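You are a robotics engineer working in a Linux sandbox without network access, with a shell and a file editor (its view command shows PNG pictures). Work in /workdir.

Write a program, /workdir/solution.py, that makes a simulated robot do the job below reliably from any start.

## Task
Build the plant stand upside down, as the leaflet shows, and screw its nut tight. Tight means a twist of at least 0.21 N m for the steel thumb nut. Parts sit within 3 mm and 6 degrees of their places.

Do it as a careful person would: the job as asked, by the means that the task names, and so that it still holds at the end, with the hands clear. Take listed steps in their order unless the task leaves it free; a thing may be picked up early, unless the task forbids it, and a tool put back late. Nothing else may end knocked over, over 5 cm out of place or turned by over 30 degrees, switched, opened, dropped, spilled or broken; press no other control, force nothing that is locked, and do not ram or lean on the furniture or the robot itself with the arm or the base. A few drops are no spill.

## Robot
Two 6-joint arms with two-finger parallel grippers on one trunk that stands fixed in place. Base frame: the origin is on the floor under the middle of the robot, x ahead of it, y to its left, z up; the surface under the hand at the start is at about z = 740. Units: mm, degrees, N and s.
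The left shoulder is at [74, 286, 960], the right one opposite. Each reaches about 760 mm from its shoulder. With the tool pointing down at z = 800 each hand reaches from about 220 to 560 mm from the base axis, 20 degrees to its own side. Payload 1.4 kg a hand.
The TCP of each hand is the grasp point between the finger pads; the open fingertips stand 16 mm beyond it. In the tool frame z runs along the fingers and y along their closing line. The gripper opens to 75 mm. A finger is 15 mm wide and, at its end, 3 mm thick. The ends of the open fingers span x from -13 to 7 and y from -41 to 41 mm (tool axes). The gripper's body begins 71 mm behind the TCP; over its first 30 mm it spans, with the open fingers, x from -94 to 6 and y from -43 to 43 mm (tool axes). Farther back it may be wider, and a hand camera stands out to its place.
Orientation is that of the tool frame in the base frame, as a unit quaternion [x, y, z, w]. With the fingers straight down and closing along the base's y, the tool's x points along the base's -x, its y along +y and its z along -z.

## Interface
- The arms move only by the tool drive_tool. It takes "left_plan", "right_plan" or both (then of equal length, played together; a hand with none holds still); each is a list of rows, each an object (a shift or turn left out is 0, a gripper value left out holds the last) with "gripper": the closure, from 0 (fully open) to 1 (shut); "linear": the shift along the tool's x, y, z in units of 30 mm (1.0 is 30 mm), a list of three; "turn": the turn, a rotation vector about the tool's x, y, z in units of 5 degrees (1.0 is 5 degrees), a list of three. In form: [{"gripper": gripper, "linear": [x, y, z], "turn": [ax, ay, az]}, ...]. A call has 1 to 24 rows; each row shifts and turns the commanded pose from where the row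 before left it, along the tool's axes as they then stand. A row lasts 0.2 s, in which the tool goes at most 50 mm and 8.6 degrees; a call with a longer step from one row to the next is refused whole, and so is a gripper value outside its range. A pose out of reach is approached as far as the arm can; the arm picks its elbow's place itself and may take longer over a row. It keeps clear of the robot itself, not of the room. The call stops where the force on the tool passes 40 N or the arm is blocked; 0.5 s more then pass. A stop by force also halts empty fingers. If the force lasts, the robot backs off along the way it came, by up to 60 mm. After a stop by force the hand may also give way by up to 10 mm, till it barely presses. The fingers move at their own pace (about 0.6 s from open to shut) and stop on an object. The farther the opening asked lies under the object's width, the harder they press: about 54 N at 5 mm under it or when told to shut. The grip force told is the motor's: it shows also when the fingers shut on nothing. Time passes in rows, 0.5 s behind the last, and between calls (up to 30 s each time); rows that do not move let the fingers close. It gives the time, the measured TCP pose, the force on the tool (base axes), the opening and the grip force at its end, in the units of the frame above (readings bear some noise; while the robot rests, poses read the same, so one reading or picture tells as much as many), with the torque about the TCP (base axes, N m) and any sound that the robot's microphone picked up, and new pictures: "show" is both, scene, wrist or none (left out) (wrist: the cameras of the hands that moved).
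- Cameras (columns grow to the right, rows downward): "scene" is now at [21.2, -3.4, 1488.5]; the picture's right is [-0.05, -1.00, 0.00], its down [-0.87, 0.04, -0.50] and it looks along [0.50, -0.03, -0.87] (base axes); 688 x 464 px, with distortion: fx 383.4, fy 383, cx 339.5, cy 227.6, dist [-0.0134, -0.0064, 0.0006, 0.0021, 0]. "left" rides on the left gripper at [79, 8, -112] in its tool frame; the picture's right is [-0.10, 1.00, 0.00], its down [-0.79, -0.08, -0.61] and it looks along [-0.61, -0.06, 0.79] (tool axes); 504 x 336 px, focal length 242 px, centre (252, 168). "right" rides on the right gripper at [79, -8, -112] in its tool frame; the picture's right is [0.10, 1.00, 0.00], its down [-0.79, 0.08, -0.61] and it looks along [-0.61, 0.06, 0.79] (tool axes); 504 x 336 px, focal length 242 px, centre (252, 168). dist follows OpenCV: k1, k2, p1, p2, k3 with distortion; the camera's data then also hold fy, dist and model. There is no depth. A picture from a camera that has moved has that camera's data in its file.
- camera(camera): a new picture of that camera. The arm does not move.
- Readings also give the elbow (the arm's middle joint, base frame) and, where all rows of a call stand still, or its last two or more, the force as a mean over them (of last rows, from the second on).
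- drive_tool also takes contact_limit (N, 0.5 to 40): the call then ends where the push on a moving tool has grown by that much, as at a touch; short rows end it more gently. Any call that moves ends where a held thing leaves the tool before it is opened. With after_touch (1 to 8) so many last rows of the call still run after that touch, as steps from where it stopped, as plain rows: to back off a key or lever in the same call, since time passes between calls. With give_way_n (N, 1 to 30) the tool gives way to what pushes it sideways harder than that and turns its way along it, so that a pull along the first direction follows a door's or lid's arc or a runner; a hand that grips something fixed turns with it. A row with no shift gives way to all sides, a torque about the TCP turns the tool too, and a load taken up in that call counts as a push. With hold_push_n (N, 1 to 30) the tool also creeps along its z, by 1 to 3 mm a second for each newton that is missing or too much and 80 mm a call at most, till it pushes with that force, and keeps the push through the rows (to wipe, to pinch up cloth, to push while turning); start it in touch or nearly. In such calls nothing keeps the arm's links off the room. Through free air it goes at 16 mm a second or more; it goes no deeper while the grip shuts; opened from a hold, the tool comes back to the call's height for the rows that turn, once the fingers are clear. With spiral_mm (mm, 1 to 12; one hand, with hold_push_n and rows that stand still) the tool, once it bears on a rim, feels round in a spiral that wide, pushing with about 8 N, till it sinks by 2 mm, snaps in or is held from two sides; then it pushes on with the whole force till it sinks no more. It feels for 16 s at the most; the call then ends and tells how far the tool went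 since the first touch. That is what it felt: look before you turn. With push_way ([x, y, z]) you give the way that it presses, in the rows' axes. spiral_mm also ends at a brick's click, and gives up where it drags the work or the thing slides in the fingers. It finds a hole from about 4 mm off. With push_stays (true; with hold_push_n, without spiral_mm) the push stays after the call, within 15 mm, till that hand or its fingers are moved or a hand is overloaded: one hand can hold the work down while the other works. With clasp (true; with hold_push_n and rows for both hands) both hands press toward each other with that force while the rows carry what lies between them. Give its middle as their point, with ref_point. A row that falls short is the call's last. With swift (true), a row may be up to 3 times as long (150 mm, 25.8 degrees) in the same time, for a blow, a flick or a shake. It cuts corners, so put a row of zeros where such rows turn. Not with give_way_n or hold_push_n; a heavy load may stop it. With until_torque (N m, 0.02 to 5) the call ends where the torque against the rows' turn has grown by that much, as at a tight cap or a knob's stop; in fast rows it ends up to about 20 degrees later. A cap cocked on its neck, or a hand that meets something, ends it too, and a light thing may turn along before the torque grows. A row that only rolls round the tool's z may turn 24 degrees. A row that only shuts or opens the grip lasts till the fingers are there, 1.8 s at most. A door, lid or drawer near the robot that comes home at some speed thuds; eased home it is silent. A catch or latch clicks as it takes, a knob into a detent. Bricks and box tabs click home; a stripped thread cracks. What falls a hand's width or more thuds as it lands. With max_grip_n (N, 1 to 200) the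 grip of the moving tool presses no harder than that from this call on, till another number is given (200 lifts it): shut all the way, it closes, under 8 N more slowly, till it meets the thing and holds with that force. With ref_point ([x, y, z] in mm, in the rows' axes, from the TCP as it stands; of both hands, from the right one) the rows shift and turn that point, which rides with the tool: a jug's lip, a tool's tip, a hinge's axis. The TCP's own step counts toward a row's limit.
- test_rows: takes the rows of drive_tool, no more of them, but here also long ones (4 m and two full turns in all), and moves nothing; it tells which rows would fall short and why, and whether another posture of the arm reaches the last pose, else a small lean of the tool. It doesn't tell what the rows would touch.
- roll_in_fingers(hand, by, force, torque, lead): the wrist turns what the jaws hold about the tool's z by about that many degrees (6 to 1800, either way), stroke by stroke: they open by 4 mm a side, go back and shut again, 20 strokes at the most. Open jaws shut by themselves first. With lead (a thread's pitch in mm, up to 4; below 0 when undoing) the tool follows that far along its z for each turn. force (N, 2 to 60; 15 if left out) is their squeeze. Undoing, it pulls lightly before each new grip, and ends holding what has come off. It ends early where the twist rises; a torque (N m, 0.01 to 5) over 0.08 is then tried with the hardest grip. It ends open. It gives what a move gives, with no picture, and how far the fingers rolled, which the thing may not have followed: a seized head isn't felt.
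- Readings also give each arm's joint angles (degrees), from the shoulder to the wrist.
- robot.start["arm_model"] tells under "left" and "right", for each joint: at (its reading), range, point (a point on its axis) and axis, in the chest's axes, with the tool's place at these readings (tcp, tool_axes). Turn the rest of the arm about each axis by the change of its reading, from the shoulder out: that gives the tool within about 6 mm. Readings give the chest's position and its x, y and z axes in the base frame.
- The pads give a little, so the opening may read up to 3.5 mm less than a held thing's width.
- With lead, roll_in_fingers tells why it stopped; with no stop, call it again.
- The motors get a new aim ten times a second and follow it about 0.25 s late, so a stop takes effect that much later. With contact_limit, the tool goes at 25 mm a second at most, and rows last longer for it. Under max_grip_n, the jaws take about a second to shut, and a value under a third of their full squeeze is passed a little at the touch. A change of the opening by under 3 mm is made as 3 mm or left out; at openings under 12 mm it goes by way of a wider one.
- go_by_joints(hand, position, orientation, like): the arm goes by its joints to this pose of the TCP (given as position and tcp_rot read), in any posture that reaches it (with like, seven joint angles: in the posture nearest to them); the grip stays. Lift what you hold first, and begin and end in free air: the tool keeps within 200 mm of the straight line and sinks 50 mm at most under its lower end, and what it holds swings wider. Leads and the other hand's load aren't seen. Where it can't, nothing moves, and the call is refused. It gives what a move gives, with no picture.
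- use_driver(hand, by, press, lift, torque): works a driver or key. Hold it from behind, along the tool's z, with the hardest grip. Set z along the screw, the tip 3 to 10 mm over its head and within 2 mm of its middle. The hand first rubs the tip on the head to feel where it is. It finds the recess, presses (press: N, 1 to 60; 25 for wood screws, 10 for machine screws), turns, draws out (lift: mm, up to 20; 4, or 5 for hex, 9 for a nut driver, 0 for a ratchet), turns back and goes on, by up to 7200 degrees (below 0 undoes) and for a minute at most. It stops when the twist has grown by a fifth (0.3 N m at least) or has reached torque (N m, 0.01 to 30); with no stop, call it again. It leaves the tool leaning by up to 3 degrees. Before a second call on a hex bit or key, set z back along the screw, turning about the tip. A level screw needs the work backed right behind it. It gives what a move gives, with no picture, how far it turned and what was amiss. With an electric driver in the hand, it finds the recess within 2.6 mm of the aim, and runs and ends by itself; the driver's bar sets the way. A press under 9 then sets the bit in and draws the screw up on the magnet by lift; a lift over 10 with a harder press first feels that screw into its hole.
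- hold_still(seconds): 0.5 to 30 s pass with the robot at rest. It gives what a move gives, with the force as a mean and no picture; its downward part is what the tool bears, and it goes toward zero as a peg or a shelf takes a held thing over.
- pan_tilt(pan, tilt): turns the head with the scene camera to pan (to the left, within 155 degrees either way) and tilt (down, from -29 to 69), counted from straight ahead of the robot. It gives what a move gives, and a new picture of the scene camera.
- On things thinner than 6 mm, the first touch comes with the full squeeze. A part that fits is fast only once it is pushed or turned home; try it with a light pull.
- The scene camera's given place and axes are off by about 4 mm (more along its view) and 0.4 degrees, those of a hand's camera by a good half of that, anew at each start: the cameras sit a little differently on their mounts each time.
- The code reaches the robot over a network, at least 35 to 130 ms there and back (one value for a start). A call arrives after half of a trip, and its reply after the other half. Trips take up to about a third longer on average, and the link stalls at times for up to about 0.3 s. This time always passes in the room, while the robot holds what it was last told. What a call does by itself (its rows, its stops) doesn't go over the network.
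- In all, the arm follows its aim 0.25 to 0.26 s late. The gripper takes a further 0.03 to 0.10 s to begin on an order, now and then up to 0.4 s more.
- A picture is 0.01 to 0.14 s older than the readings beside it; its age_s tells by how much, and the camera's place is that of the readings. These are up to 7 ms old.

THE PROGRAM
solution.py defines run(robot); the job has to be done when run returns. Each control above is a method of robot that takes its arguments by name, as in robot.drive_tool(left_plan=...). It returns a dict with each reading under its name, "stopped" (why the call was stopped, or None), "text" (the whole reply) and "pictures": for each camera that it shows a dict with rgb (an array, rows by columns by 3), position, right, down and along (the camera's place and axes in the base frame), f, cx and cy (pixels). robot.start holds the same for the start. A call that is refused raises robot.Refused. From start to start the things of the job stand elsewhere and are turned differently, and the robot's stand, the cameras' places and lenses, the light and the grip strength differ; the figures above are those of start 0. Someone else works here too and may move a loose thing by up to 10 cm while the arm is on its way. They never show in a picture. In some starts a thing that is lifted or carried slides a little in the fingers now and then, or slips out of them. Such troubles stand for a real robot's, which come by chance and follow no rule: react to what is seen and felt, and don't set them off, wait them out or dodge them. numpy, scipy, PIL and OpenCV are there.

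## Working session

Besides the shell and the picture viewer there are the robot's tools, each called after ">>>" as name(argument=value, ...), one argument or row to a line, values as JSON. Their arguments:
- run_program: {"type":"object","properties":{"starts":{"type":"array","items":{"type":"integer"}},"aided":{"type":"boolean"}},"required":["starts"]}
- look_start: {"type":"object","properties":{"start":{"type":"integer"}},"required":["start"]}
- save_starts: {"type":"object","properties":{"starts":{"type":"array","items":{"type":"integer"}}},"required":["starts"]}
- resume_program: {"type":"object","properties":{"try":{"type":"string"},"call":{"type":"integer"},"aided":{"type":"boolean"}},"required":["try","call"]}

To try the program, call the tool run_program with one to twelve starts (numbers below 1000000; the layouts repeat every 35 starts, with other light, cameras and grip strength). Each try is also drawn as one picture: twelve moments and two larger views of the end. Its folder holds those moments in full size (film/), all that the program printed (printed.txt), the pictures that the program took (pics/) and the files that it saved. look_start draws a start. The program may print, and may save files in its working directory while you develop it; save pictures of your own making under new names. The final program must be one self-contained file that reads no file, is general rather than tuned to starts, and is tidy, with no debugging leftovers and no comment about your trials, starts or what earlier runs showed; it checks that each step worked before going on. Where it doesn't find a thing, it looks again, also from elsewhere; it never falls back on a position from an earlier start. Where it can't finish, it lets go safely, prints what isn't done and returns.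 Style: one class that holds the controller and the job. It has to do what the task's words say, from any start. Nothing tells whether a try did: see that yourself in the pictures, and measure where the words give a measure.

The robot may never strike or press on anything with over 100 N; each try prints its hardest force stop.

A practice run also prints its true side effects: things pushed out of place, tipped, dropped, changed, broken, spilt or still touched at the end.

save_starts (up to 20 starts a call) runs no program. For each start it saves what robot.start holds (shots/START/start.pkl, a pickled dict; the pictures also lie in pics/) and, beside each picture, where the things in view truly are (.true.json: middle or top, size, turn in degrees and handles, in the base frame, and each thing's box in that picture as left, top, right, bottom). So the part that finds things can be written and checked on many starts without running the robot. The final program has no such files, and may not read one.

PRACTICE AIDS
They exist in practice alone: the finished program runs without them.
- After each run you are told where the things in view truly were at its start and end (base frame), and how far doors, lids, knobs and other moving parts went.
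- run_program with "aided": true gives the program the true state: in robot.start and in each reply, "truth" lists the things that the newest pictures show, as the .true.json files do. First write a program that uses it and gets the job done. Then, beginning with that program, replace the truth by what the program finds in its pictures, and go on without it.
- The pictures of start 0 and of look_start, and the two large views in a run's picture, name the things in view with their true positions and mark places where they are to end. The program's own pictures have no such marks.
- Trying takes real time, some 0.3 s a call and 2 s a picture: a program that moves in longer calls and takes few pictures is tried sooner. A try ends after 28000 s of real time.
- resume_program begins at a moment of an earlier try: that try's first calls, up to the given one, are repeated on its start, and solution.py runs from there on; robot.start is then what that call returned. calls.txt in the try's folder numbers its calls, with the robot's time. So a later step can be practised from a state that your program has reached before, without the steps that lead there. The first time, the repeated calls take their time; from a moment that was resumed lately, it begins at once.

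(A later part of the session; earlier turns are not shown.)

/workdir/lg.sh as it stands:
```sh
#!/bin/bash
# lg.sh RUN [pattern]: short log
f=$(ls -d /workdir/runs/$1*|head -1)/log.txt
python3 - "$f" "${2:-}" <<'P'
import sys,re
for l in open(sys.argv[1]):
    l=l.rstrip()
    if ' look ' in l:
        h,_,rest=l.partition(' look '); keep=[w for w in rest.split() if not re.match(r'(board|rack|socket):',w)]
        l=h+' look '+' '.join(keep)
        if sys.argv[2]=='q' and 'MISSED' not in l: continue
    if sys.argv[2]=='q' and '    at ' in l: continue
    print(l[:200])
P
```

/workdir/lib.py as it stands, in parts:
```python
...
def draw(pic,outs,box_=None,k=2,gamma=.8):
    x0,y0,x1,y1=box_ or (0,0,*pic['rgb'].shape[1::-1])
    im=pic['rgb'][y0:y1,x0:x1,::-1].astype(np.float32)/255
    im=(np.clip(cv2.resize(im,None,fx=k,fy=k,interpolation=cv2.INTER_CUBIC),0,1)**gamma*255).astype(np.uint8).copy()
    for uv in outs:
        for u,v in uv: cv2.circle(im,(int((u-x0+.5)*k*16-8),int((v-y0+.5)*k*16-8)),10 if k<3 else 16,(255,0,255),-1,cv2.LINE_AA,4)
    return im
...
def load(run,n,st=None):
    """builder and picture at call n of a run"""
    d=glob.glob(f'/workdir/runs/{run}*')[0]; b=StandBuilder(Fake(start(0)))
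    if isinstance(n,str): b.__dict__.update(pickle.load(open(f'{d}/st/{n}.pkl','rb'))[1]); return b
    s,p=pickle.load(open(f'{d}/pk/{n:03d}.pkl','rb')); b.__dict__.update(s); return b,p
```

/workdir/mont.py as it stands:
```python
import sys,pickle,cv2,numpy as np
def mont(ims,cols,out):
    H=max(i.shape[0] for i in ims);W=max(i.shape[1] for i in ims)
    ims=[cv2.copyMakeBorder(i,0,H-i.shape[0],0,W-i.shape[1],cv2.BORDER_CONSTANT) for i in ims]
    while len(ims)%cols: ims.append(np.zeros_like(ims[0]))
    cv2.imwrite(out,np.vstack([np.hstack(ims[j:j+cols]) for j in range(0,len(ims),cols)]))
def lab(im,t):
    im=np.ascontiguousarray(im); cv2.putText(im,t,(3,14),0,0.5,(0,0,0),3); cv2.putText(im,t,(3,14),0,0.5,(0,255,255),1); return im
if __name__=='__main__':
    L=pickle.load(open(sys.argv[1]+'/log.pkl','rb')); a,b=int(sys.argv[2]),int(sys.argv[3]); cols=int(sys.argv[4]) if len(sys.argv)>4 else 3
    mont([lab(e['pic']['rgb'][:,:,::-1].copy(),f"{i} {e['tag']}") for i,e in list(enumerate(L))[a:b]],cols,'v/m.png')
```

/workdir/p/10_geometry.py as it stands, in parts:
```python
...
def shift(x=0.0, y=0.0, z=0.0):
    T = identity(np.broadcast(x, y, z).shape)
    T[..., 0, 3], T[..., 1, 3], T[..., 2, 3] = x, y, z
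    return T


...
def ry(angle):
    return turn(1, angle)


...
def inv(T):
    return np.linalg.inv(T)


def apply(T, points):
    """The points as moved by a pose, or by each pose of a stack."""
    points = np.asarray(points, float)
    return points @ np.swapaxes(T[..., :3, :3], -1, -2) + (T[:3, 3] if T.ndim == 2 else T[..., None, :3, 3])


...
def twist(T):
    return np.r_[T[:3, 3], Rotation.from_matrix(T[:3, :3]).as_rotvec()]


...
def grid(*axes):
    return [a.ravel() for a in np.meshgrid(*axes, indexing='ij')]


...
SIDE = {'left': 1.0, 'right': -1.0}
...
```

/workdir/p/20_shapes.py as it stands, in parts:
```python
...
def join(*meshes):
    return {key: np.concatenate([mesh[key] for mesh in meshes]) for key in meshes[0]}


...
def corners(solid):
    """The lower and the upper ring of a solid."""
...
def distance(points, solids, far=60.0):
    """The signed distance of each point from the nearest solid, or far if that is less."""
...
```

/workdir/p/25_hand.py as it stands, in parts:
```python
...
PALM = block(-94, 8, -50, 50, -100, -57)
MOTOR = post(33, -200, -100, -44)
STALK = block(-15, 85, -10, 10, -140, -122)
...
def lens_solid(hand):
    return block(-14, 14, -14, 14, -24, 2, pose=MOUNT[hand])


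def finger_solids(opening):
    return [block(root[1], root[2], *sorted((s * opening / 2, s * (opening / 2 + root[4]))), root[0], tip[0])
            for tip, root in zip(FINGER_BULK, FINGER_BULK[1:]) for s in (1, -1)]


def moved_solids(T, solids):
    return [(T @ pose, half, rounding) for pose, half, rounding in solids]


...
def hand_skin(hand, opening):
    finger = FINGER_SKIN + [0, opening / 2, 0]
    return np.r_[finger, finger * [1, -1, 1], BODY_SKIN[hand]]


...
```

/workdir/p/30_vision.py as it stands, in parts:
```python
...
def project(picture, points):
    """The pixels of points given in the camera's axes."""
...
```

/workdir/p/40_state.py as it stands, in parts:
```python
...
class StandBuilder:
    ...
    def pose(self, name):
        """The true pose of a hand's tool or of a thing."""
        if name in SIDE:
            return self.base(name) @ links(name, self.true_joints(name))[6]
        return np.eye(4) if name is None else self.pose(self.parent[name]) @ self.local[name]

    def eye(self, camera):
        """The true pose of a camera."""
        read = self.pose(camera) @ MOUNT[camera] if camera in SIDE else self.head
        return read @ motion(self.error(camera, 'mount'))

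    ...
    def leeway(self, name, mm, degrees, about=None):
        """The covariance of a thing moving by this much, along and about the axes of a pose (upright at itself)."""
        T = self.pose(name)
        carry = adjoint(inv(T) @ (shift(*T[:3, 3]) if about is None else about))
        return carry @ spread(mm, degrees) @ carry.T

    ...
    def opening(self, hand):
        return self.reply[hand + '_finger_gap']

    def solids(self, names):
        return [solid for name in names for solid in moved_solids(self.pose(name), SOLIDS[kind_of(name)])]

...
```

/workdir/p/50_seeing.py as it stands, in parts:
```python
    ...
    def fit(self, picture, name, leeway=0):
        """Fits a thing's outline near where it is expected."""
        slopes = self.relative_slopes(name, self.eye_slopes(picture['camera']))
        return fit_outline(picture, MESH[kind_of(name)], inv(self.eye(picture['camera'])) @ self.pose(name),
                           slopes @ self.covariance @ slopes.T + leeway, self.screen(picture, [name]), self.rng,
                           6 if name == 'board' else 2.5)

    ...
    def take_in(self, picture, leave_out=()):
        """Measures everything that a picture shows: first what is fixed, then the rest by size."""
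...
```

```bash
cd /workdir; ./lg.sh 022 | sed -n '14,150p' | cut -c1-170
```

```text
[17 44s] MARK begun
[19 49s] look right doubt 0.6 top:0.69/244/6 nut:0.64/35/0
[19 49s] find cleat True [366.8 -34.8 752.7] yaw 91 tilt 0 cleat:0.98/277/0
[21 54s] look right doubt 0.6 cleat:0.98/133/1 pillar:0.85/166/1 leg1:0.67/17/0 plate:0.89/46/0 nut:0.70/39/0
[21 54s] find top True [ 531.7 -128.3  753.1] yaw 91 tilt 0 top:0.68/429/0
[21 54s] move stand [ 531.7 -128.3  753.1] 91 -> [ 492.5 -149.1  751.9] 61
[21 54s] take top right lean 30 [ -1.3   4.8 167.4]
[24 59s] look right doubt 0.7 top:0.84/195/0 plate:0.86/86/3 nut:0.67/13/0
[26 61s] look right doubt 0.7 top:0.82/213/2 plate:0.84/88/1
[29 64s]  took True gap 7.0 [-0.2 -0.  -0.4  0.1 -0.2  0.1]
[38 75s] look right doubt 0.6 top:0.80/179/1 leg1:0.63/112/1 leg2:0.64/115/1 leg3:0.63/94/1 leg4:0.72/43/1 plate:0.91/86/0
[38 75s]  stand at [ 493.5 -148.6  752. ] 62
[38 75s] take cleat right lean 45 [-37.1   0.   19.3]
[41 81s] look right doubt 0.6 top:0.62/83/15 cleat:0.90/186/4 plate:0.85/71/3 nut:0.66/22/3
[43 83s] look right doubt 0.5 top:0.50/115/1 WIDE-top:0.53/118/6 cleat:0.84/198/4 plate:0.81/57/0
[45 86s]  took True gap 43.2 [-0.6  0.  -0.   0.  -0.1 -0. ]
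[47 88s] look right doubt 0.5 top:0.58/61/12 cleat:0.92/187/3 pillar:0.81/53/1 plate:0.81/58/1 nut:0.71/39/1
[47 88s] MARK cleat_held
[49 92s] look right doubt 0.7 top:0.84/80/1 cleat:0.86/187/0 pillar:0.79/144/0 plate:0.84/48/0 nut:0.78/30/0
[52 102s] MARK cleat_gate
[53 103s]    at [-0.6 -0.7  6.8 -0.1 -0.1 -0.1] want [0. 0. 5.] push 0.0
[54 103s] look right doubt 0.5 top:0.51/504/9 WIDE-top:0.51/506/1 cleat:0.86/150/13 pillar:0.85/21/0 nut:0.76/31/1
[55 103s] look left doubt 0.6 top:0.60/280/6 cleat:0.89/149/11 leg1:0.56/47/0 leg2:0.52/47/0 WIDE-leg2:0.52/48/1 leg3:0.73/38/0 leg4:0.80/28/0 plate:0.81/72/3
[56 106s]    at [-0.4  1.3 -6.5  0.1 -0.2  0.2] want [ 0.1  0.1 -5. ] push 1.5
[56 106s] enter cleat True
[57 107s]    at [ -0.4   0.7 -12.5   0.1  -0.2   0.2] want [  0.    0.  -14.2] push 0.5
[58 109s]    at [ -0.6   0.7 -12.5   0.   -0.2   0.1] want [  0.    0.  -14.2] push 2.0
[62 112s] look right doubt 0.4 top:0.58/465/1 cleat:0.87/166/3 pillar:0.90/25/0 leg1:0.73/28/9 plate:0.76/14/1 nut:0.72/30/1
[63 112s] look left doubt 0.5 top:0.57/265/5 cleat:0.90/185/6 leg1:0.57/47/0 leg2:0.54/46/0 WIDE-leg2:0.56/46/1 leg3:0.63/51/0 leg4:0.73/51/0 plate:0.81/72/0
[63 112s] cleat seated at [ 0.  -0.1  0.3]
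[63 112s] MARK cleat_done
[66 122s] look left doubt 0.5 plate:0.82/23/0
[66 122s] find pillar True [498.9 296.2 741. ] yaw 13 tilt 0 pillar:0.78/388/0
[66 122s] take pillar left lean 70 [-4.8  0.  99.5]
[68 128s] look left doubt 0.8 pillar:0.82/245/0
[70 130s] look left doubt 0.7 pillar:0.74/331/4
[72 133s]  took True gap 47.5 [-0.3 -0.  -0.3  0.  -0.1  0. ]
[74 135s] look left doubt 1.2 pillar:0.68/319/18
[74 135s] MARK pillar_held
[76 140s] look left doubt 2.3 pillar:0.43/315/7 WIDE-pillar:0.65/325/2
[78 146s] MARK pillar_gate
[79 147s]    at [-1.3 -0.8  4.4  0.   0.1 -0.1] want [0. 0. 5.] push 0.0
[80 147s] look left doubt 2.4 pillar:0.66/324/1
[81 147s] look right doubt 0.7 top:0.80/47/1 pillar:0.76/187/63 WIDE-pillar:0.80/188/1 plate:0.81/45/0 nut:0.74/25/0
[82 150s]    at [ -0.1   1.3 -10.9   0.4   0.3  -0.1] want [-0. -0. -5.] push 1.5
[82 150s] enter pillar True
[83 151s]    at [  0.    1.5 -20.4   0.5   0.3  -0.1] want [ -0.   -0.  -18.9] push 0.5
[84 153s]    at [  0.    0.8 -37.9   0.4   0.1  -0.1] want [ -0.   -0.  -37.6] push 0.5
[85 155s]    at [  0.2   1.1 -64.1   0.5   0.2   0. ] want [ -0.   -0.  -61.9] push 0.5
[86 156s]    at [  2.4   0.5 -81.8   0.2  -0.5   0. ] want [ -0.   -0.  -88.1] push 0.5
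[87 158s]    at [  -2.     1.3 -111.7    0.4    0.4   -0.1] want [  -0.    -0.  -105.8] push 2.4
[88 160s]    at [  -1.4    1.3 -136.4    0.5    0.4   -0.1] want [  -0.    -0.  -135.7] push 0.6
[89 162s]    at [  -0.9    1.1 -154.5    0.5    0.2   -0. ] want [  -0.    -0.  -156.1] push 0.5
[90 164s]    at [  -1.     1.1 -155.3    0.5    0.2   -0. ] want [  -0.    -0.  -156.1] push 2.0
[91 165s]    at [  -0.4    0.8 -155.6    0.3   -0.     0.1] want [  -0.    -0.  -156.3] push 2.3
[95 168s] look left doubt 0.6 top:0.70/34/0 pillar:0.75/234/1 leg1:0.67/116/2 leg2:0.68/117/3 leg3:0.79/94/1 leg4:0.72/66/0
[96 168s] look right doubt 0.6 top:0.87/18/0 pillar:0.84/125/5
[96 168s] pillar seated at [0.  0.2 0.6]
[96 168s] MARK pillar_done
[96 168s] take leg1 right lean 30 [23.   0.  35.7]
[99 173s] look right doubt 0.4 top:0.56/159/1 cleat:0.82/115/2 pillar:0.83/153/1 leg1:0.79/225/3 leg2:0.65/183/3 leg3:0.67/207/3 leg4:0.64/80/1
[101 174s] look right doubt 0.4 top:0.54/212/7 WIDE-top:0.54/210/1 cleat:0.77/96/2 pillar:0.82/101/0 leg1:0.85/198/1 leg2:0.60/166/1 leg3:0.63/206/1 leg4:0.86/44/1
[103 177s]  took True gap 13.2 [-1.5  0.  -0.9  0.  -0.4 -0. ]
[105 179s] look right doubt 0.4 top:0.56/141/1 cleat:0.84/97/1 pillar:0.82/131/0 leg1:0.74/162/4 leg2:0.70/236/1 leg3:0.70/216/1 leg4:0.71/56/0
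[105 179s] MARK leg1_held
[109 192s] look right doubt 0.6 top:0.75/26/0 pillar:0.92/62/3 leg1:0.70/154/3 plate:0.92/25/0 nut:0.63/36/0
[111 199s] MARK leg1_gate
[112 200s]    at [1.4 1.8 4.1 0.  0.  0.2] want [0.5 0.  5. ] push 0.0
[113 200s] look right doubt 0.5 top:0.91/31/0 pillar:0.89/118/1 leg1:0.71/146/0 plate:0.85/32/0 nut:0.62/36/0
[114 200s] look left doubt 0.5 top:0.75/51/0 cleat:0.95/28/1 pillar:0.72/180/1 leg1:0.66/123/59 WIDE-leg1:0.73/123/2 leg2:0.44/41/0 WIDE-leg2:0.45/41/1 leg3:0.66/34/0 leg
[115 203s]    at [-0.7  0.7 -8.2 -0.2  0.2 -0. ] want [ 0.5  0.  -5. ] push 1.5
[115 203s] enter leg1 True
[116 204s]    at [  0.    0.4 -14.   -0.2   0.1  -0. ] want [  0.    0.  -16.2] push 0.5
[117 205s]    at [ -0.8   0.6 -26.7  -0.4   0.   -0.1] want [  0.    0.  -25.5] push 1.2
[118 207s]    at [ -0.6   0.4 -40.2  -0.4   0.   -0.1] want [  0.    0.  -40.8] push 0.8
[119 209s]    at [ -0.5   0.4 -40.5  -0.3   0.1  -0. ] want [  0.    0.  -41.2] push 2.0
[123 212s] look right doubt 0.5 top:0.74/56/1 pillar:0.88/189/13 leg1:0.90/110/5 plate:0.88/34/1 nut:0.60/35/0
[124 212s] look left doubt 0.5 top:0.73/52/1 cleat:0.95/29/1 pillar:0.76/173/0 leg1:0.81/150/16 leg2:0.47/41/0 WIDE-leg2:0.47/42/0 leg3:0.63/35/0 leg4:0.70/28/0 plate:0.8
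[124 212s] leg1 seated at [-0.9 -0.1 -0.5]
[124 212s] MARK leg1_done
[124 212s] take leg2 right lean 30 [23.   0.  35.7]
[127 219s] look right doubt 0.4 top:0.52/154/1 WIDE-top:0.53/152/1 cleat:0.82/33/1 leg2:0.79/224/2 leg3:0.67/180/5 leg4:0.64/206/2
[129 221s] look right doubt 0.4 top:0.54/141/2 WIDE-top:0.55/141/1 cleat:0.76/15/1 leg2:0.86/202/10 leg3:0.62/170/1 leg4:0.71/202/4
[131 224s]  took True gap 13.2 [ 0.5  0.  -0.7  0.   0.2 -0. ]
[133 226s] look right doubt 0.4 top:0.54/139/0 WIDE-top:0.55/139/1 cleat:0.77/23/1 leg2:0.72/180/7 leg3:0.65/235/0 leg4:0.65/216/1
[133 226s] MARK leg2_held
[136 235s] look right doubt 0.5 top:0.83/28/0 pillar:0.94/95/5 leg1:0.72/185/3 leg2:0.66/177/6 leg3:0.55/122/1 leg4:0.74/81/0
[137 241s] MARK leg2_gate
[138 242s]    at [ 0.5  1.8  4.7  0.1 -0.1  0.1] want [ 0.5 -0.1  5.1] push 0.0
[139 242s] look right doubt 0.5 top:0.93/30/4 pillar:0.89/121/19 leg1:0.72/185/6 leg2:0.69/171/0 leg3:0.56/121/2 leg4:0.78/72/0
[140 242s] look left doubt 0.5 top:0.70/58/6 cleat:0.90/36/1 pillar:0.69/184/3 leg1:0.50/139/7 WIDE-leg1:0.53/141/1 leg2:0.49/125/24 WIDE-leg2:0.66/127/2 leg4:0.38/12/0
[141 245s]    at [ 0.1 -1.6 -6.4 -0.2  0.3 -0.1] want [ 0.5 -0.1 -4.9] push 1.5
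[141 245s] enter leg2 True
[142 246s]    at [ -0.5   0.  -14.8  -0.2   0.2  -0.1] want [  0.1  -0.1 -14.4] push 0.5
[143 248s]    at [ -0.9  -0.9 -32.1  -0.   -0.   -0.1] want [  0.1  -0.1 -30.4] push 0.5
[144 250s]    at [ -0.5  -0.4 -34.1   0.3  -0.4   0.1] want [  0.   -0.  -40.8] push 0.5
[145 251s]    at [ -0.7  -0.6 -40.2  -0.   -0.    0.2] want [  0.  -0. -40.] push 2.5
[146 253s]    at [ -0.4  -0.8 -40.3  -0.1  -0.1   0.1] want [  0.   -0.  -41.2] push 2.5
[150 256s] look right doubt 0.5 top:0.75/38/0 pillar:0.91/194/6 leg1:0.76/223/34 WIDE-leg1:0.78/238/4 leg2:0.73/100/3 leg3:0.59/120/0 leg4:0.75/88/0
[151 256s] look left doubt 0.5 top:0.69/58/3 cleat:0.91/36/1 pillar:0.72/185/2 leg1:0.43/137/9 WIDE-leg1:0.52/140/5 leg2:0.58/93/12 leg3:0.59/34/0 leg4:0.44/20/0
[151 256s] leg2 seated at [-0.5 -0.1 -0.6]
[151 256s] MARK leg2_done
[155 267s] look right doubt 0.4 leg3:0.75/87/0 leg4:0.79/73/0 plate:0.92/85/0
[155 267s] find top True [ 492.3 -148.7  751.9] yaw 61 tilt 0 top:0.65/265/0 cleat:0.86/165/1 pillar:0.83/245/1 leg1:0.85/83/5 leg2:0.89/32/1
[155 267s] move stand [ 492.3 -148.7  751.9] 61 -> [411.  -69.9 751.8] 1
[155 267s] take top right lean 20 [ -2.4   2.4 167.4]
[158 274s] look right doubt 0.5 top:0.66/128/4 cleat:0.93/66/6 pillar:0.85/316/3 leg1:0.85/77/2 leg2:0.77/136/3 plate:0.84/81/0 nut:0.72/36/1
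[160 276s] look right doubt 0.5 top:0.69/133/2 cleat:0.94/77/4 pillar:0.85/370/3 leg1:0.89/55/0 leg2:0.75/106/2 plate:0.87/83/0 nut:0.74/37/1
[165 281s]  took True gap 7.0 [ 0.1 -0.   0.8 -0.1 -0.   0.2]
[174 293s] look right doubt 0.5 top:0.71/122/1 cleat:0.75/65/3 pillar:0.90/305/1 leg1:0.81/80/2 leg2:0.72/154/5 leg3:0.66/35/0 leg4:0.76/46/0 plate:0.93/86/1
[174 293s]  stand at [407.9 -67.6 751.7] 2
[174 293s] take leg3 right lean 22 [24.3  0.  35.8]
[176 298s] look right doubt 0.4 leg3:0.75/237/2 leg4:0.60/180/4
[178 300s] look right doubt 0.3 leg3:0.75/211/1 leg4:0.59/170/2
[180 303s]  took True gap 13.2 [-0.5 -0.   1.  -0.   0.1  0. ]
[182 305s] look right doubt 0.4 leg3:0.72/149/6 leg4:0.63/234/1
[182 305s] MARK leg3_held
[184 310s] look right doubt 0.5 top:0.63/40/0 pillar:0.79/96/3 leg1:0.82/126/42 WIDE-leg1:0.87/126/3 leg3:0.56/154/2 plate:0.94/14/0 nut:0.58/42/0
[186 320s] MARK leg3_gate
[187 322s]    at [ 5.3 -1.7 13.2 -0.9 -1.  -0. ] want [0.5 0.  5. ] push 0.0
[188 322s] look right doubt 0.5 top:0.67/32/2 pillar:0.79/87/4 leg1:0.87/104/1 leg3:0.44/146/2 WIDE-leg3:0.46/147/2 plate:0.93/16/0 nut:0.58/43/0
[189 322s] look left doubt 0.5 top:0.69/169/5 cleat:0.88/113/4 pillar:0.75/290/8 leg1:0.64/91/4 leg2:0.59/148/10 leg3:0.18/94/3 WIDE-leg3:0.36/128/2 leg4:0.60/50/1 plate:
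[190 324s]    at [10.3 -2.5  4.4 -1.7 -2.   0.5] want [ 0.2 -0.1 -5.1] push 1.5
[191 326s]    at [13.  -1.1  2.8 -0.1 -0.6  0.1] want [10.1 -2.6  1.3] push 2.5
[192 328s]    at [ 9.3 -1.9  1.9 -1.4 -2.   0.4] want [ 0.3 -0.1 -5. ] push 1.5
[193 330s]    at [10.1 -2.1  0.5 -0.3 -0.5 -0.2] want [ 9.2 -2.  -1.1] push 2.5
[194 333s]    at [ 7.6 -0.5  0.7 -0.8 -1.8  0.3] want [ 0.3 -0.  -5. ] push 1.5
[195 335s]    at [ 8.3 -0.1  0.6 -0.4 -0.4  0.1] want [ 7.5 -0.5 -2.3] push 2.5
[196 336s]    at [ 5.   1.2  2.4 -0.3 -0.3  0.3] want [ 0.5 -0.   5. ] push 0.0
[197 336s] look right doubt 0.5 top:0.71/42/1 pillar:0.86/108/6 leg1:0.87/113/1 leg3:0.60/162/6 plate:0.93/15/0 nut:0.61/43/0
[198 336s] look left doubt 0.4 top:0.70/168/1 cleat:0.89/113/2 pillar:0.75/278/1 leg1:0.60/90/3 leg2:0.62/144/10 leg3:0.18/100/1 WIDE-leg3:0.24/91/2 leg4:0.60/50/1 plate:
[199 339s]    at [ 5.1  1.3  0.3 -0.4 -1.3  0.2] want [ 0.4  0.  -5. ] push 1.5
[200 341s]    at [ 7.4  1.7 -0.4 -0.  -0.4  0.3] want [ 5.1  1.3 -2.7] push 2.5
[201 343s]    at [ 5.2  1.6  0.2 -0.2 -1.1  0.1] want [ 0.4  0.  -5. ] push 1.5
[202 345s]    at [ 5.2  2.2 -0.2 -0.1 -0.4 -0.1] want [ 5.2  1.6 -2.8] push 2.5
[203 347s]    at [ 5.   1.  -0.  -0.4 -1.1  0.1] want [ 0.4  0.  -5. ] push 1.5
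[204 349s]    at [ 5.7  0.6 -0.2  0.  -0.7  0. ] want [ 5.  1. -3.] push 2.5
```

View /workdir/runs/022_start36/film.png

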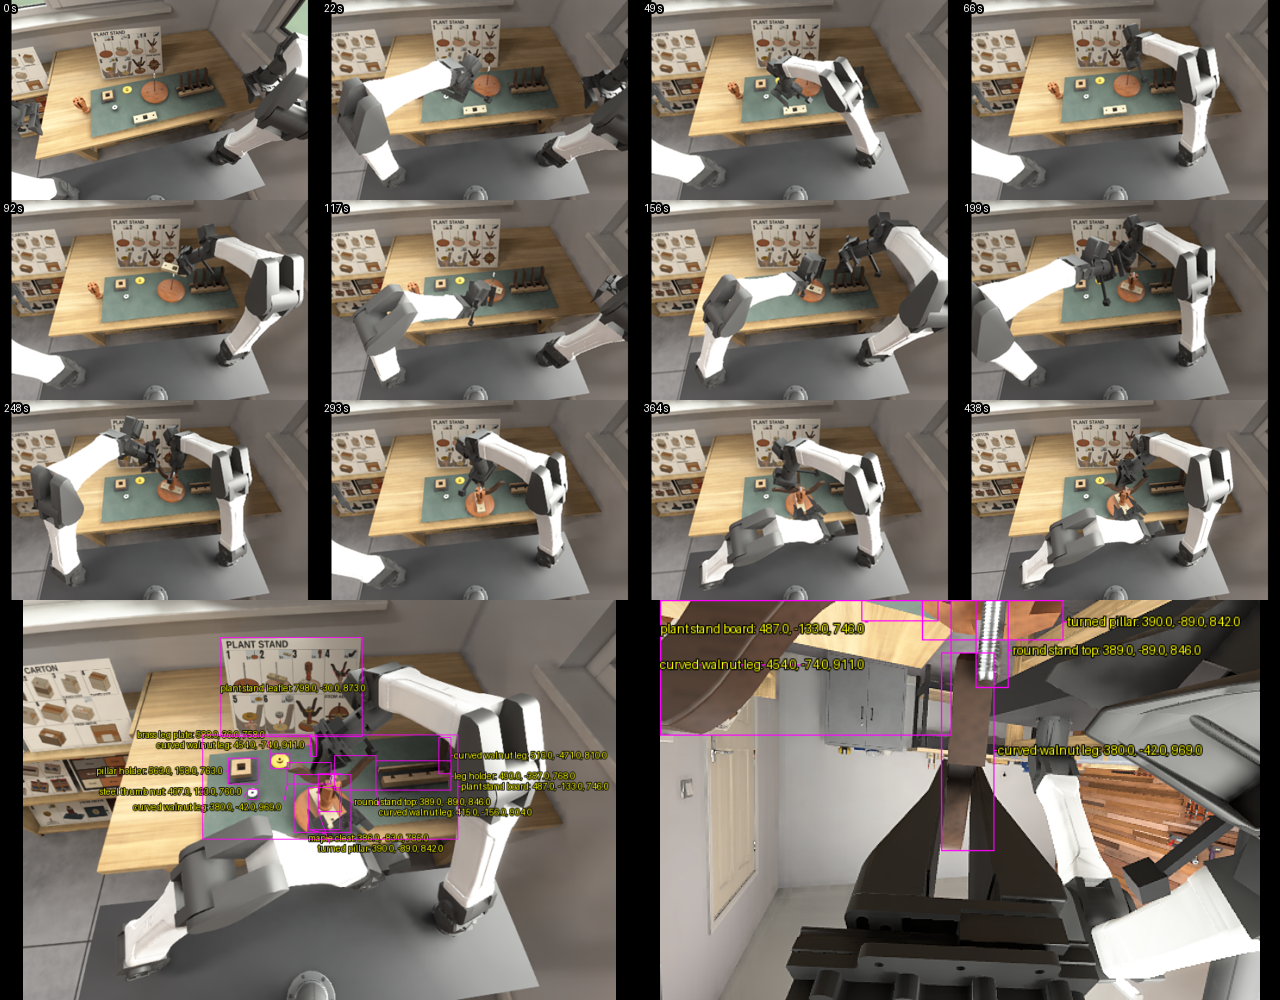

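```bash
cd /workdir; export OMP_NUM_THREADS=1 OPENBLAS_NUM_THREADS=1; cat > h1.py <<'E'
from lib import *
ims=[]
for a in sys.argv[2:]:
    b,p=load(sys.argv[1],int(a)); c=p['camera']; v=inv(b.eye(c)); im=draw(p,[],None,2 if c!='scene' else 1,.6)
    k=2 if c!='scene' else 1
    for h in SIDE:
        if h==c: continue
        for col,S in (((0,255,255),[PALM]),((0,255,0),[MOTOR]),((255,0,255),[STALK,lens_solid(h)]),((255,128,0),finger_solids(b.opening(h)))):
            for s in moved_solids(v@b.pose(h),S):
                P=corners(s).reshape(-1,3)
                if P[:,2].min()>10: cv2.polylines(im,[cv2.convexHull(np.int32(project(p,P)*k+k/2))],True,col,1)
        for n in b.fitted:
            pts=apply(b.pose(h),hand_skin(h,b.opening(h))); d=distance(pts,b.solids([n]))
            if d.min()<25: print(a,h,n,d.min().round(1),hand_skin(h,b.opening(h))[d.argmin()])
    ims.append(lab(cv2.resize(im,(1008,672)),a))
cv2.imwrite('v/m.png',np.vstack(ims))
E
python h1.py 022 189 140
```

```text
(no output)
```

View /workdir/v/m.png

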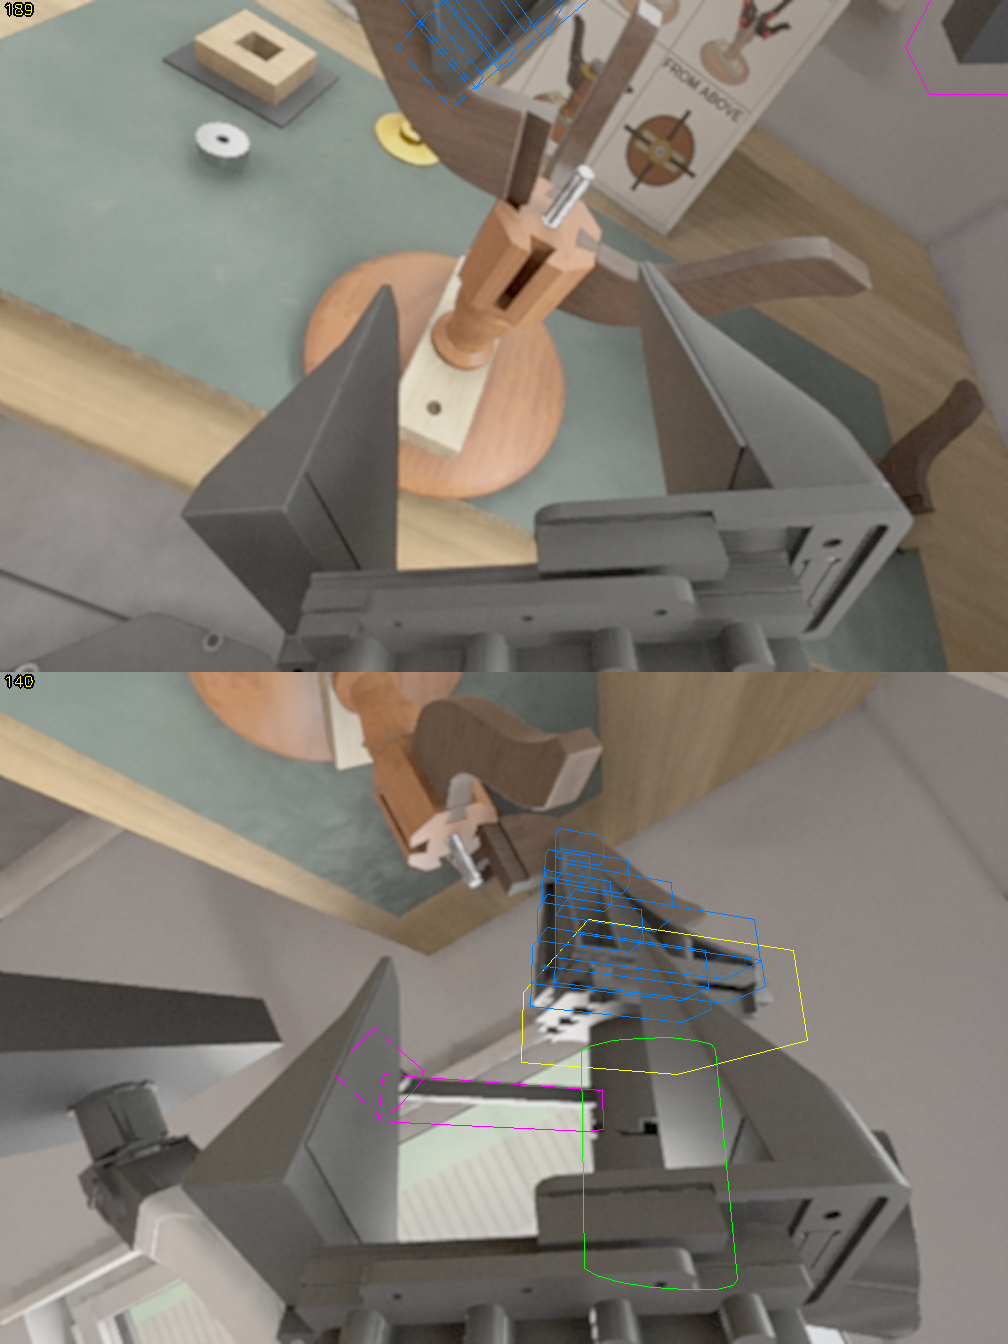

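```bash
cd /workdir; export OMP_NUM_THREADS=1 OPENBLAS_NUM_THREADS=1; cat ov.py | head -20; python ov.py 022 3 0.9 182:100,0,400,260 184:100,0,400,260 188:100,0,400,260 189:100,0,400,260 136:100,0,400,260 133:100,0,400,260; ./lg.sh 022 | sed -n '151,400p' | cut -c1-150 | grep -v "look left" | awk 'NR%3==0' | head -24; grep -n "\[18[0-9]\]" runs/022*/log.txt; sed -n '180,190p' runs/022*/calls.txt | cut -c1-200
```

```text
import sys,cv2
from mont import mont,lab
# ov.py run cols scale n[:x0,y0,x1,y1] ...  (crop in original pixels)
import glob
d=glob.glob(f'runs/{sys.argv[1]}*')[0]; ims=[]
for a in sys.argv[4:]:
    n,_,c=a.partition(':'); im=cv2.imread(f'{d}/ov/{int(n):03d}.jpg')
    if c: x0,y0,x1,y1=[2*int(v) for v in c.split(',')]; im=im[y0:y1,x0:x1]
    k=float(sys.argv[3])/2; ims.append(lab(cv2.resize(im,None,fx=k,fy=k,interpolation=cv2.INTER_AREA if k<1 else cv2.INTER_CUBIC),n))
mont(ims,int(sys.argv[2]),'v/m.png')
[208 353s]    at [ 4.6  1.2  1.2 -0.4 -1.1  0.4] want [ 0.3 -0.  -5. ] push 1.5
[211 359s]    at [ 4.3  1.1  1.2 -0.1 -0.7 -0. ] want [ 4.5  1.3 -2.1] push 2.5
[214 365s]    at [ 4.1  1.2  6.3  0.2 -0.6 -0.2] want [ 0.5 -0.   5. ] push 0.0
[218 370s]    at [ 1.6  0.2  1.7 -0.2 -0.5 -0.1] want [ 1.8  0.3 -1.7] push 2.5
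[221 376s]    at [ 1.4  0.9  1.2 -0.3 -0.6  0. ] want [-0.  -0.4 -5. ] push 1.5
[224 379s] look right doubt 0.4 top:0.88/28/0 pillar:0.89/104/0 leg1:0.88/107/0 leg3:0.51/116/7 WIDE-leg3:0.62/142/9 nut:0.57/43/0
[228 387s]    at [ -8.4 -21.1  22.4  -5.2   1.5  -2.8] want [-0.  -0.4 -5. ] push 1.5
[231 393s]    at [-17.3 -23.   20.1   0.9   1.9  -1.9] want [ -8.4 -24.4  19.3] push 2.5
[235 398s]    at [-11.  -14.1  19.6  -4.6   2.9  -1.9] want [ 0.6  0.5 -5.3] push 1.5
[238 404s]    at [-17.1 -10.2  20.5   0.5   2.2  -1.2] want [-10.6 -13.1  16.3] push 2.5
[241 410s]    at [-4.2 -9.1 25.7 -3.6  1.1 -0.7] want [0.5 0.  5. ] push 0.0
[245 415s]    at [-21.1  -5.   22.6   1.1   2.6  -0.7] want [-14.  -11.7  18.5] push 2.5
[248 421s]    at [-13.4 -11.6  20.5  -4.4   3.8  -1.6] want [ 0.  -0.3 -5.1] push 1.5
[251 425s] look right doubt 0.8 top:0.47/24/1 leg1:0.88/83/9 leg3:0.88/115/2
[255 432s]    at [-12.7  -6.4  20.3  -3.7   3.7  -0.9] want [ 0.1 -0.4 -5.1] push 1.5
[258 438s]    at [-18.9  -2.5  22.6  -0.2   2.6  -0.2] want [-11.9  -6.8  17.3] push 2.5
  File "solution.py", line 1959, in run
  File "solution.py", line 1963, in MAIN
  File "solution.py", line 1888, in build
  File "solution.py", line 1873, in add
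  File "solution.py", line 1840, in fit_part
[258 438s] END ['cleat', 'pillar', 'leg1', 'leg2']
180 302.7 s drive_tool
181 304.7 s drive_tool
182 304.8 s camera
183 309.7 s drive_tool
184 309.8 s camera
185 316.7 s drive_tool
186 320.5 s drive_tool
187 321.5 s drive_tool
188 321.6 s camera
189 321.8 s camera
190 324.3 s drive_tool
```

View /workdir/v/m.png

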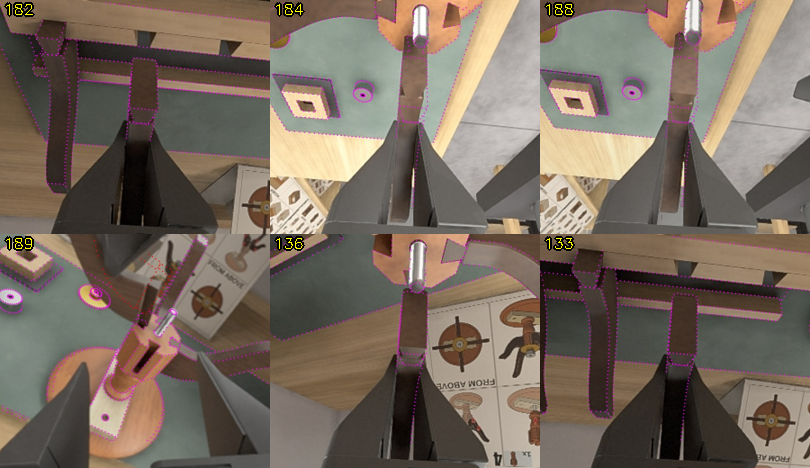

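```bash
cd /workdir; export OMP_NUM_THREADS=1 OPENBLAS_NUM_THREADS=1; cat > h2.py <<'E'
from lib import *
np.set_printoptions(precision=1)
def multi(run,n,name,ref):
    b,p=load(run,n); h=b.parent[name]; b.take_in(p,[name]); base=load(run,ref)[0].local[name]; res=[]; t=time.time()
    for dx,dz,a in zip(*grid([-6,0,6],[0,8,16],[-16,0,16])):
        b.local[name]=shift(dx,0,dz)@shift(z=8)@ry(a)@shift(z=-8)@base
        f=b.fit(p,name,b.leeway(name,(3,.3,3.5),(.7,7,.7),b.pose(h)))
        if f:
            L=inv(b.pose(h))@b.eye(p['camera'])@f['pose']; D=shift(z=-8)@L@inv(base)@shift(z=8)
            res.append((f['support'],f['length'],*(twist(D)*[1,1,1,57.3,57.3,57.3])[[0,2,4]]))
    res=np.array(sorted(res,reverse=True)); print(run,n,p['camera'],f'{time.time()-t:.1f}s', 'gravity',-b.pose(h)[2,:3].round(2)*10)
    print('  ',' | '.join(f'{r[0]:.2f}/{r[1]:.0f} {r[2]:.1f},{r[3]:.1f},{r[4]:.1f}' for r in res[[0,1,2,3,5,8,12]]))
for n in (182,184,188,189): multi('022',n,'leg3',182)
for n in (136,140): multi('022',n,'leg2',136)
for n in (109,114): multi('022',n,'leg1',109)
E
python h2.py
```

```text
022 182 right 0.8s gravity [ 3.5 -0.   9.4]
   0.73/149 -0.1,-3.0,-2.1 | 0.72/152 0.3,-4.5,-2.6 | 0.68/118 0.3,-4.7,-2.6 | 0.67/167 0.1,-4.0,-2.4 | 0.66/180 0.3,-4.5,-2.6 | 0.57/145 5.5,-0.5,8.1 | 0.53/168 4.8,5.2,12.6
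022 184 right 0.8s gravity [3.5 0.1 9.4]
   0.82/182 7.4,17.0,3.2 | 0.82/181 7.3,17.6,3.4 | 0.80/180 6.6,17.2,1.7 | 0.77/178 6.3,14.6,-0.9 | 0.75/165 7.9,16.1,12.1 | 0.66/141 9.5,16.8,-8.5 | 0.61/138 2.8,3.0,-18.3
022 188 right 0.8s gravity [3.6 0.2 9.3]
   0.90/172 9.7,16.8,13.0 | 0.90/170 9.6,17.5,13.3 | 0.88/184 9.6,17.1,13.2 | 0.86/190 9.8,15.7,12.5 | 0.73/159 10.4,9.7,-2.6 | 0.66/123 12.1,15.2,4.9 | 0.63/170 0.1,7.3,23.3
022 189 left 0.8s gravity [3.6 0.2 9.3]
   0.71/152 9.8,18.8,14.5 | 0.71/147 8.9,18.6,13.4 | 0.70/149 8.9,18.5,13.3 | 0.70/149 9.5,18.6,14.3 | 0.69/149 9.3,18.6,14.0 | 0.37/122 -5.0,-1.1,16.7 | 0.36/127 -3.1,-1.4,12.2
022 136 right 0.8s gravity [4.8 0.  8.8]
   0.85/152 4.9,3.6,4.4 | 0.84/150 4.1,4.2,3.8 | 0.84/151 4.0,3.9,3.4 | 0.79/160 0.8,2.6,-2.0 | 0.79/171 4.1,2.9,2.8 | 0.78/181 2.6,1.3,-0.3 | 0.70/110 3.2,4.0,10.3
022 140 left 0.7s gravity [5.  0.1 8.7]
   0.66/123 2.7,4.3,2.5 | 0.66/123 2.7,4.1,2.3 | 0.66/123 2.8,4.2,2.6 | 0.66/123 2.7,4.1,2.4 | 0.66/126 2.8,4.0,2.2 | 0.65/122 2.7,4.2,2.4 | 0.65/128 2.9,4.2,2.7
022 109 right 0.8s gravity [5.3 0.1 8.5]
   0.75/158 -1.4,-1.1,-5.2 | 0.75/181 -2.0,1.1,-4.5 | 0.75/170 -1.9,0.6,-4.6 | 0.75/174 -1.6,-0.3,-5.0 | 0.71/166 -1.5,5.0,5.9 | 0.70/116 -1.6,-0.4,-5.0 | 0.63/150 -0.1,-3.4,-17.7
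022 114 left 0.8s gravity [ 5.3 -0.   8.5]
   0.73/125 -1.6,1.0,-3.5 | 0.73/122 -1.6,1.1,-3.6 | 0.73/123 -1.6,1.0,-3.5 | 0.73/121 -1.6,1.0,-3.6 | 0.73/123 -1.6,1.0,-3.5 | 0.73/121 -1.5,1.1,-3.6 | 0.68/119 -1.1,1.4,-2.7
```

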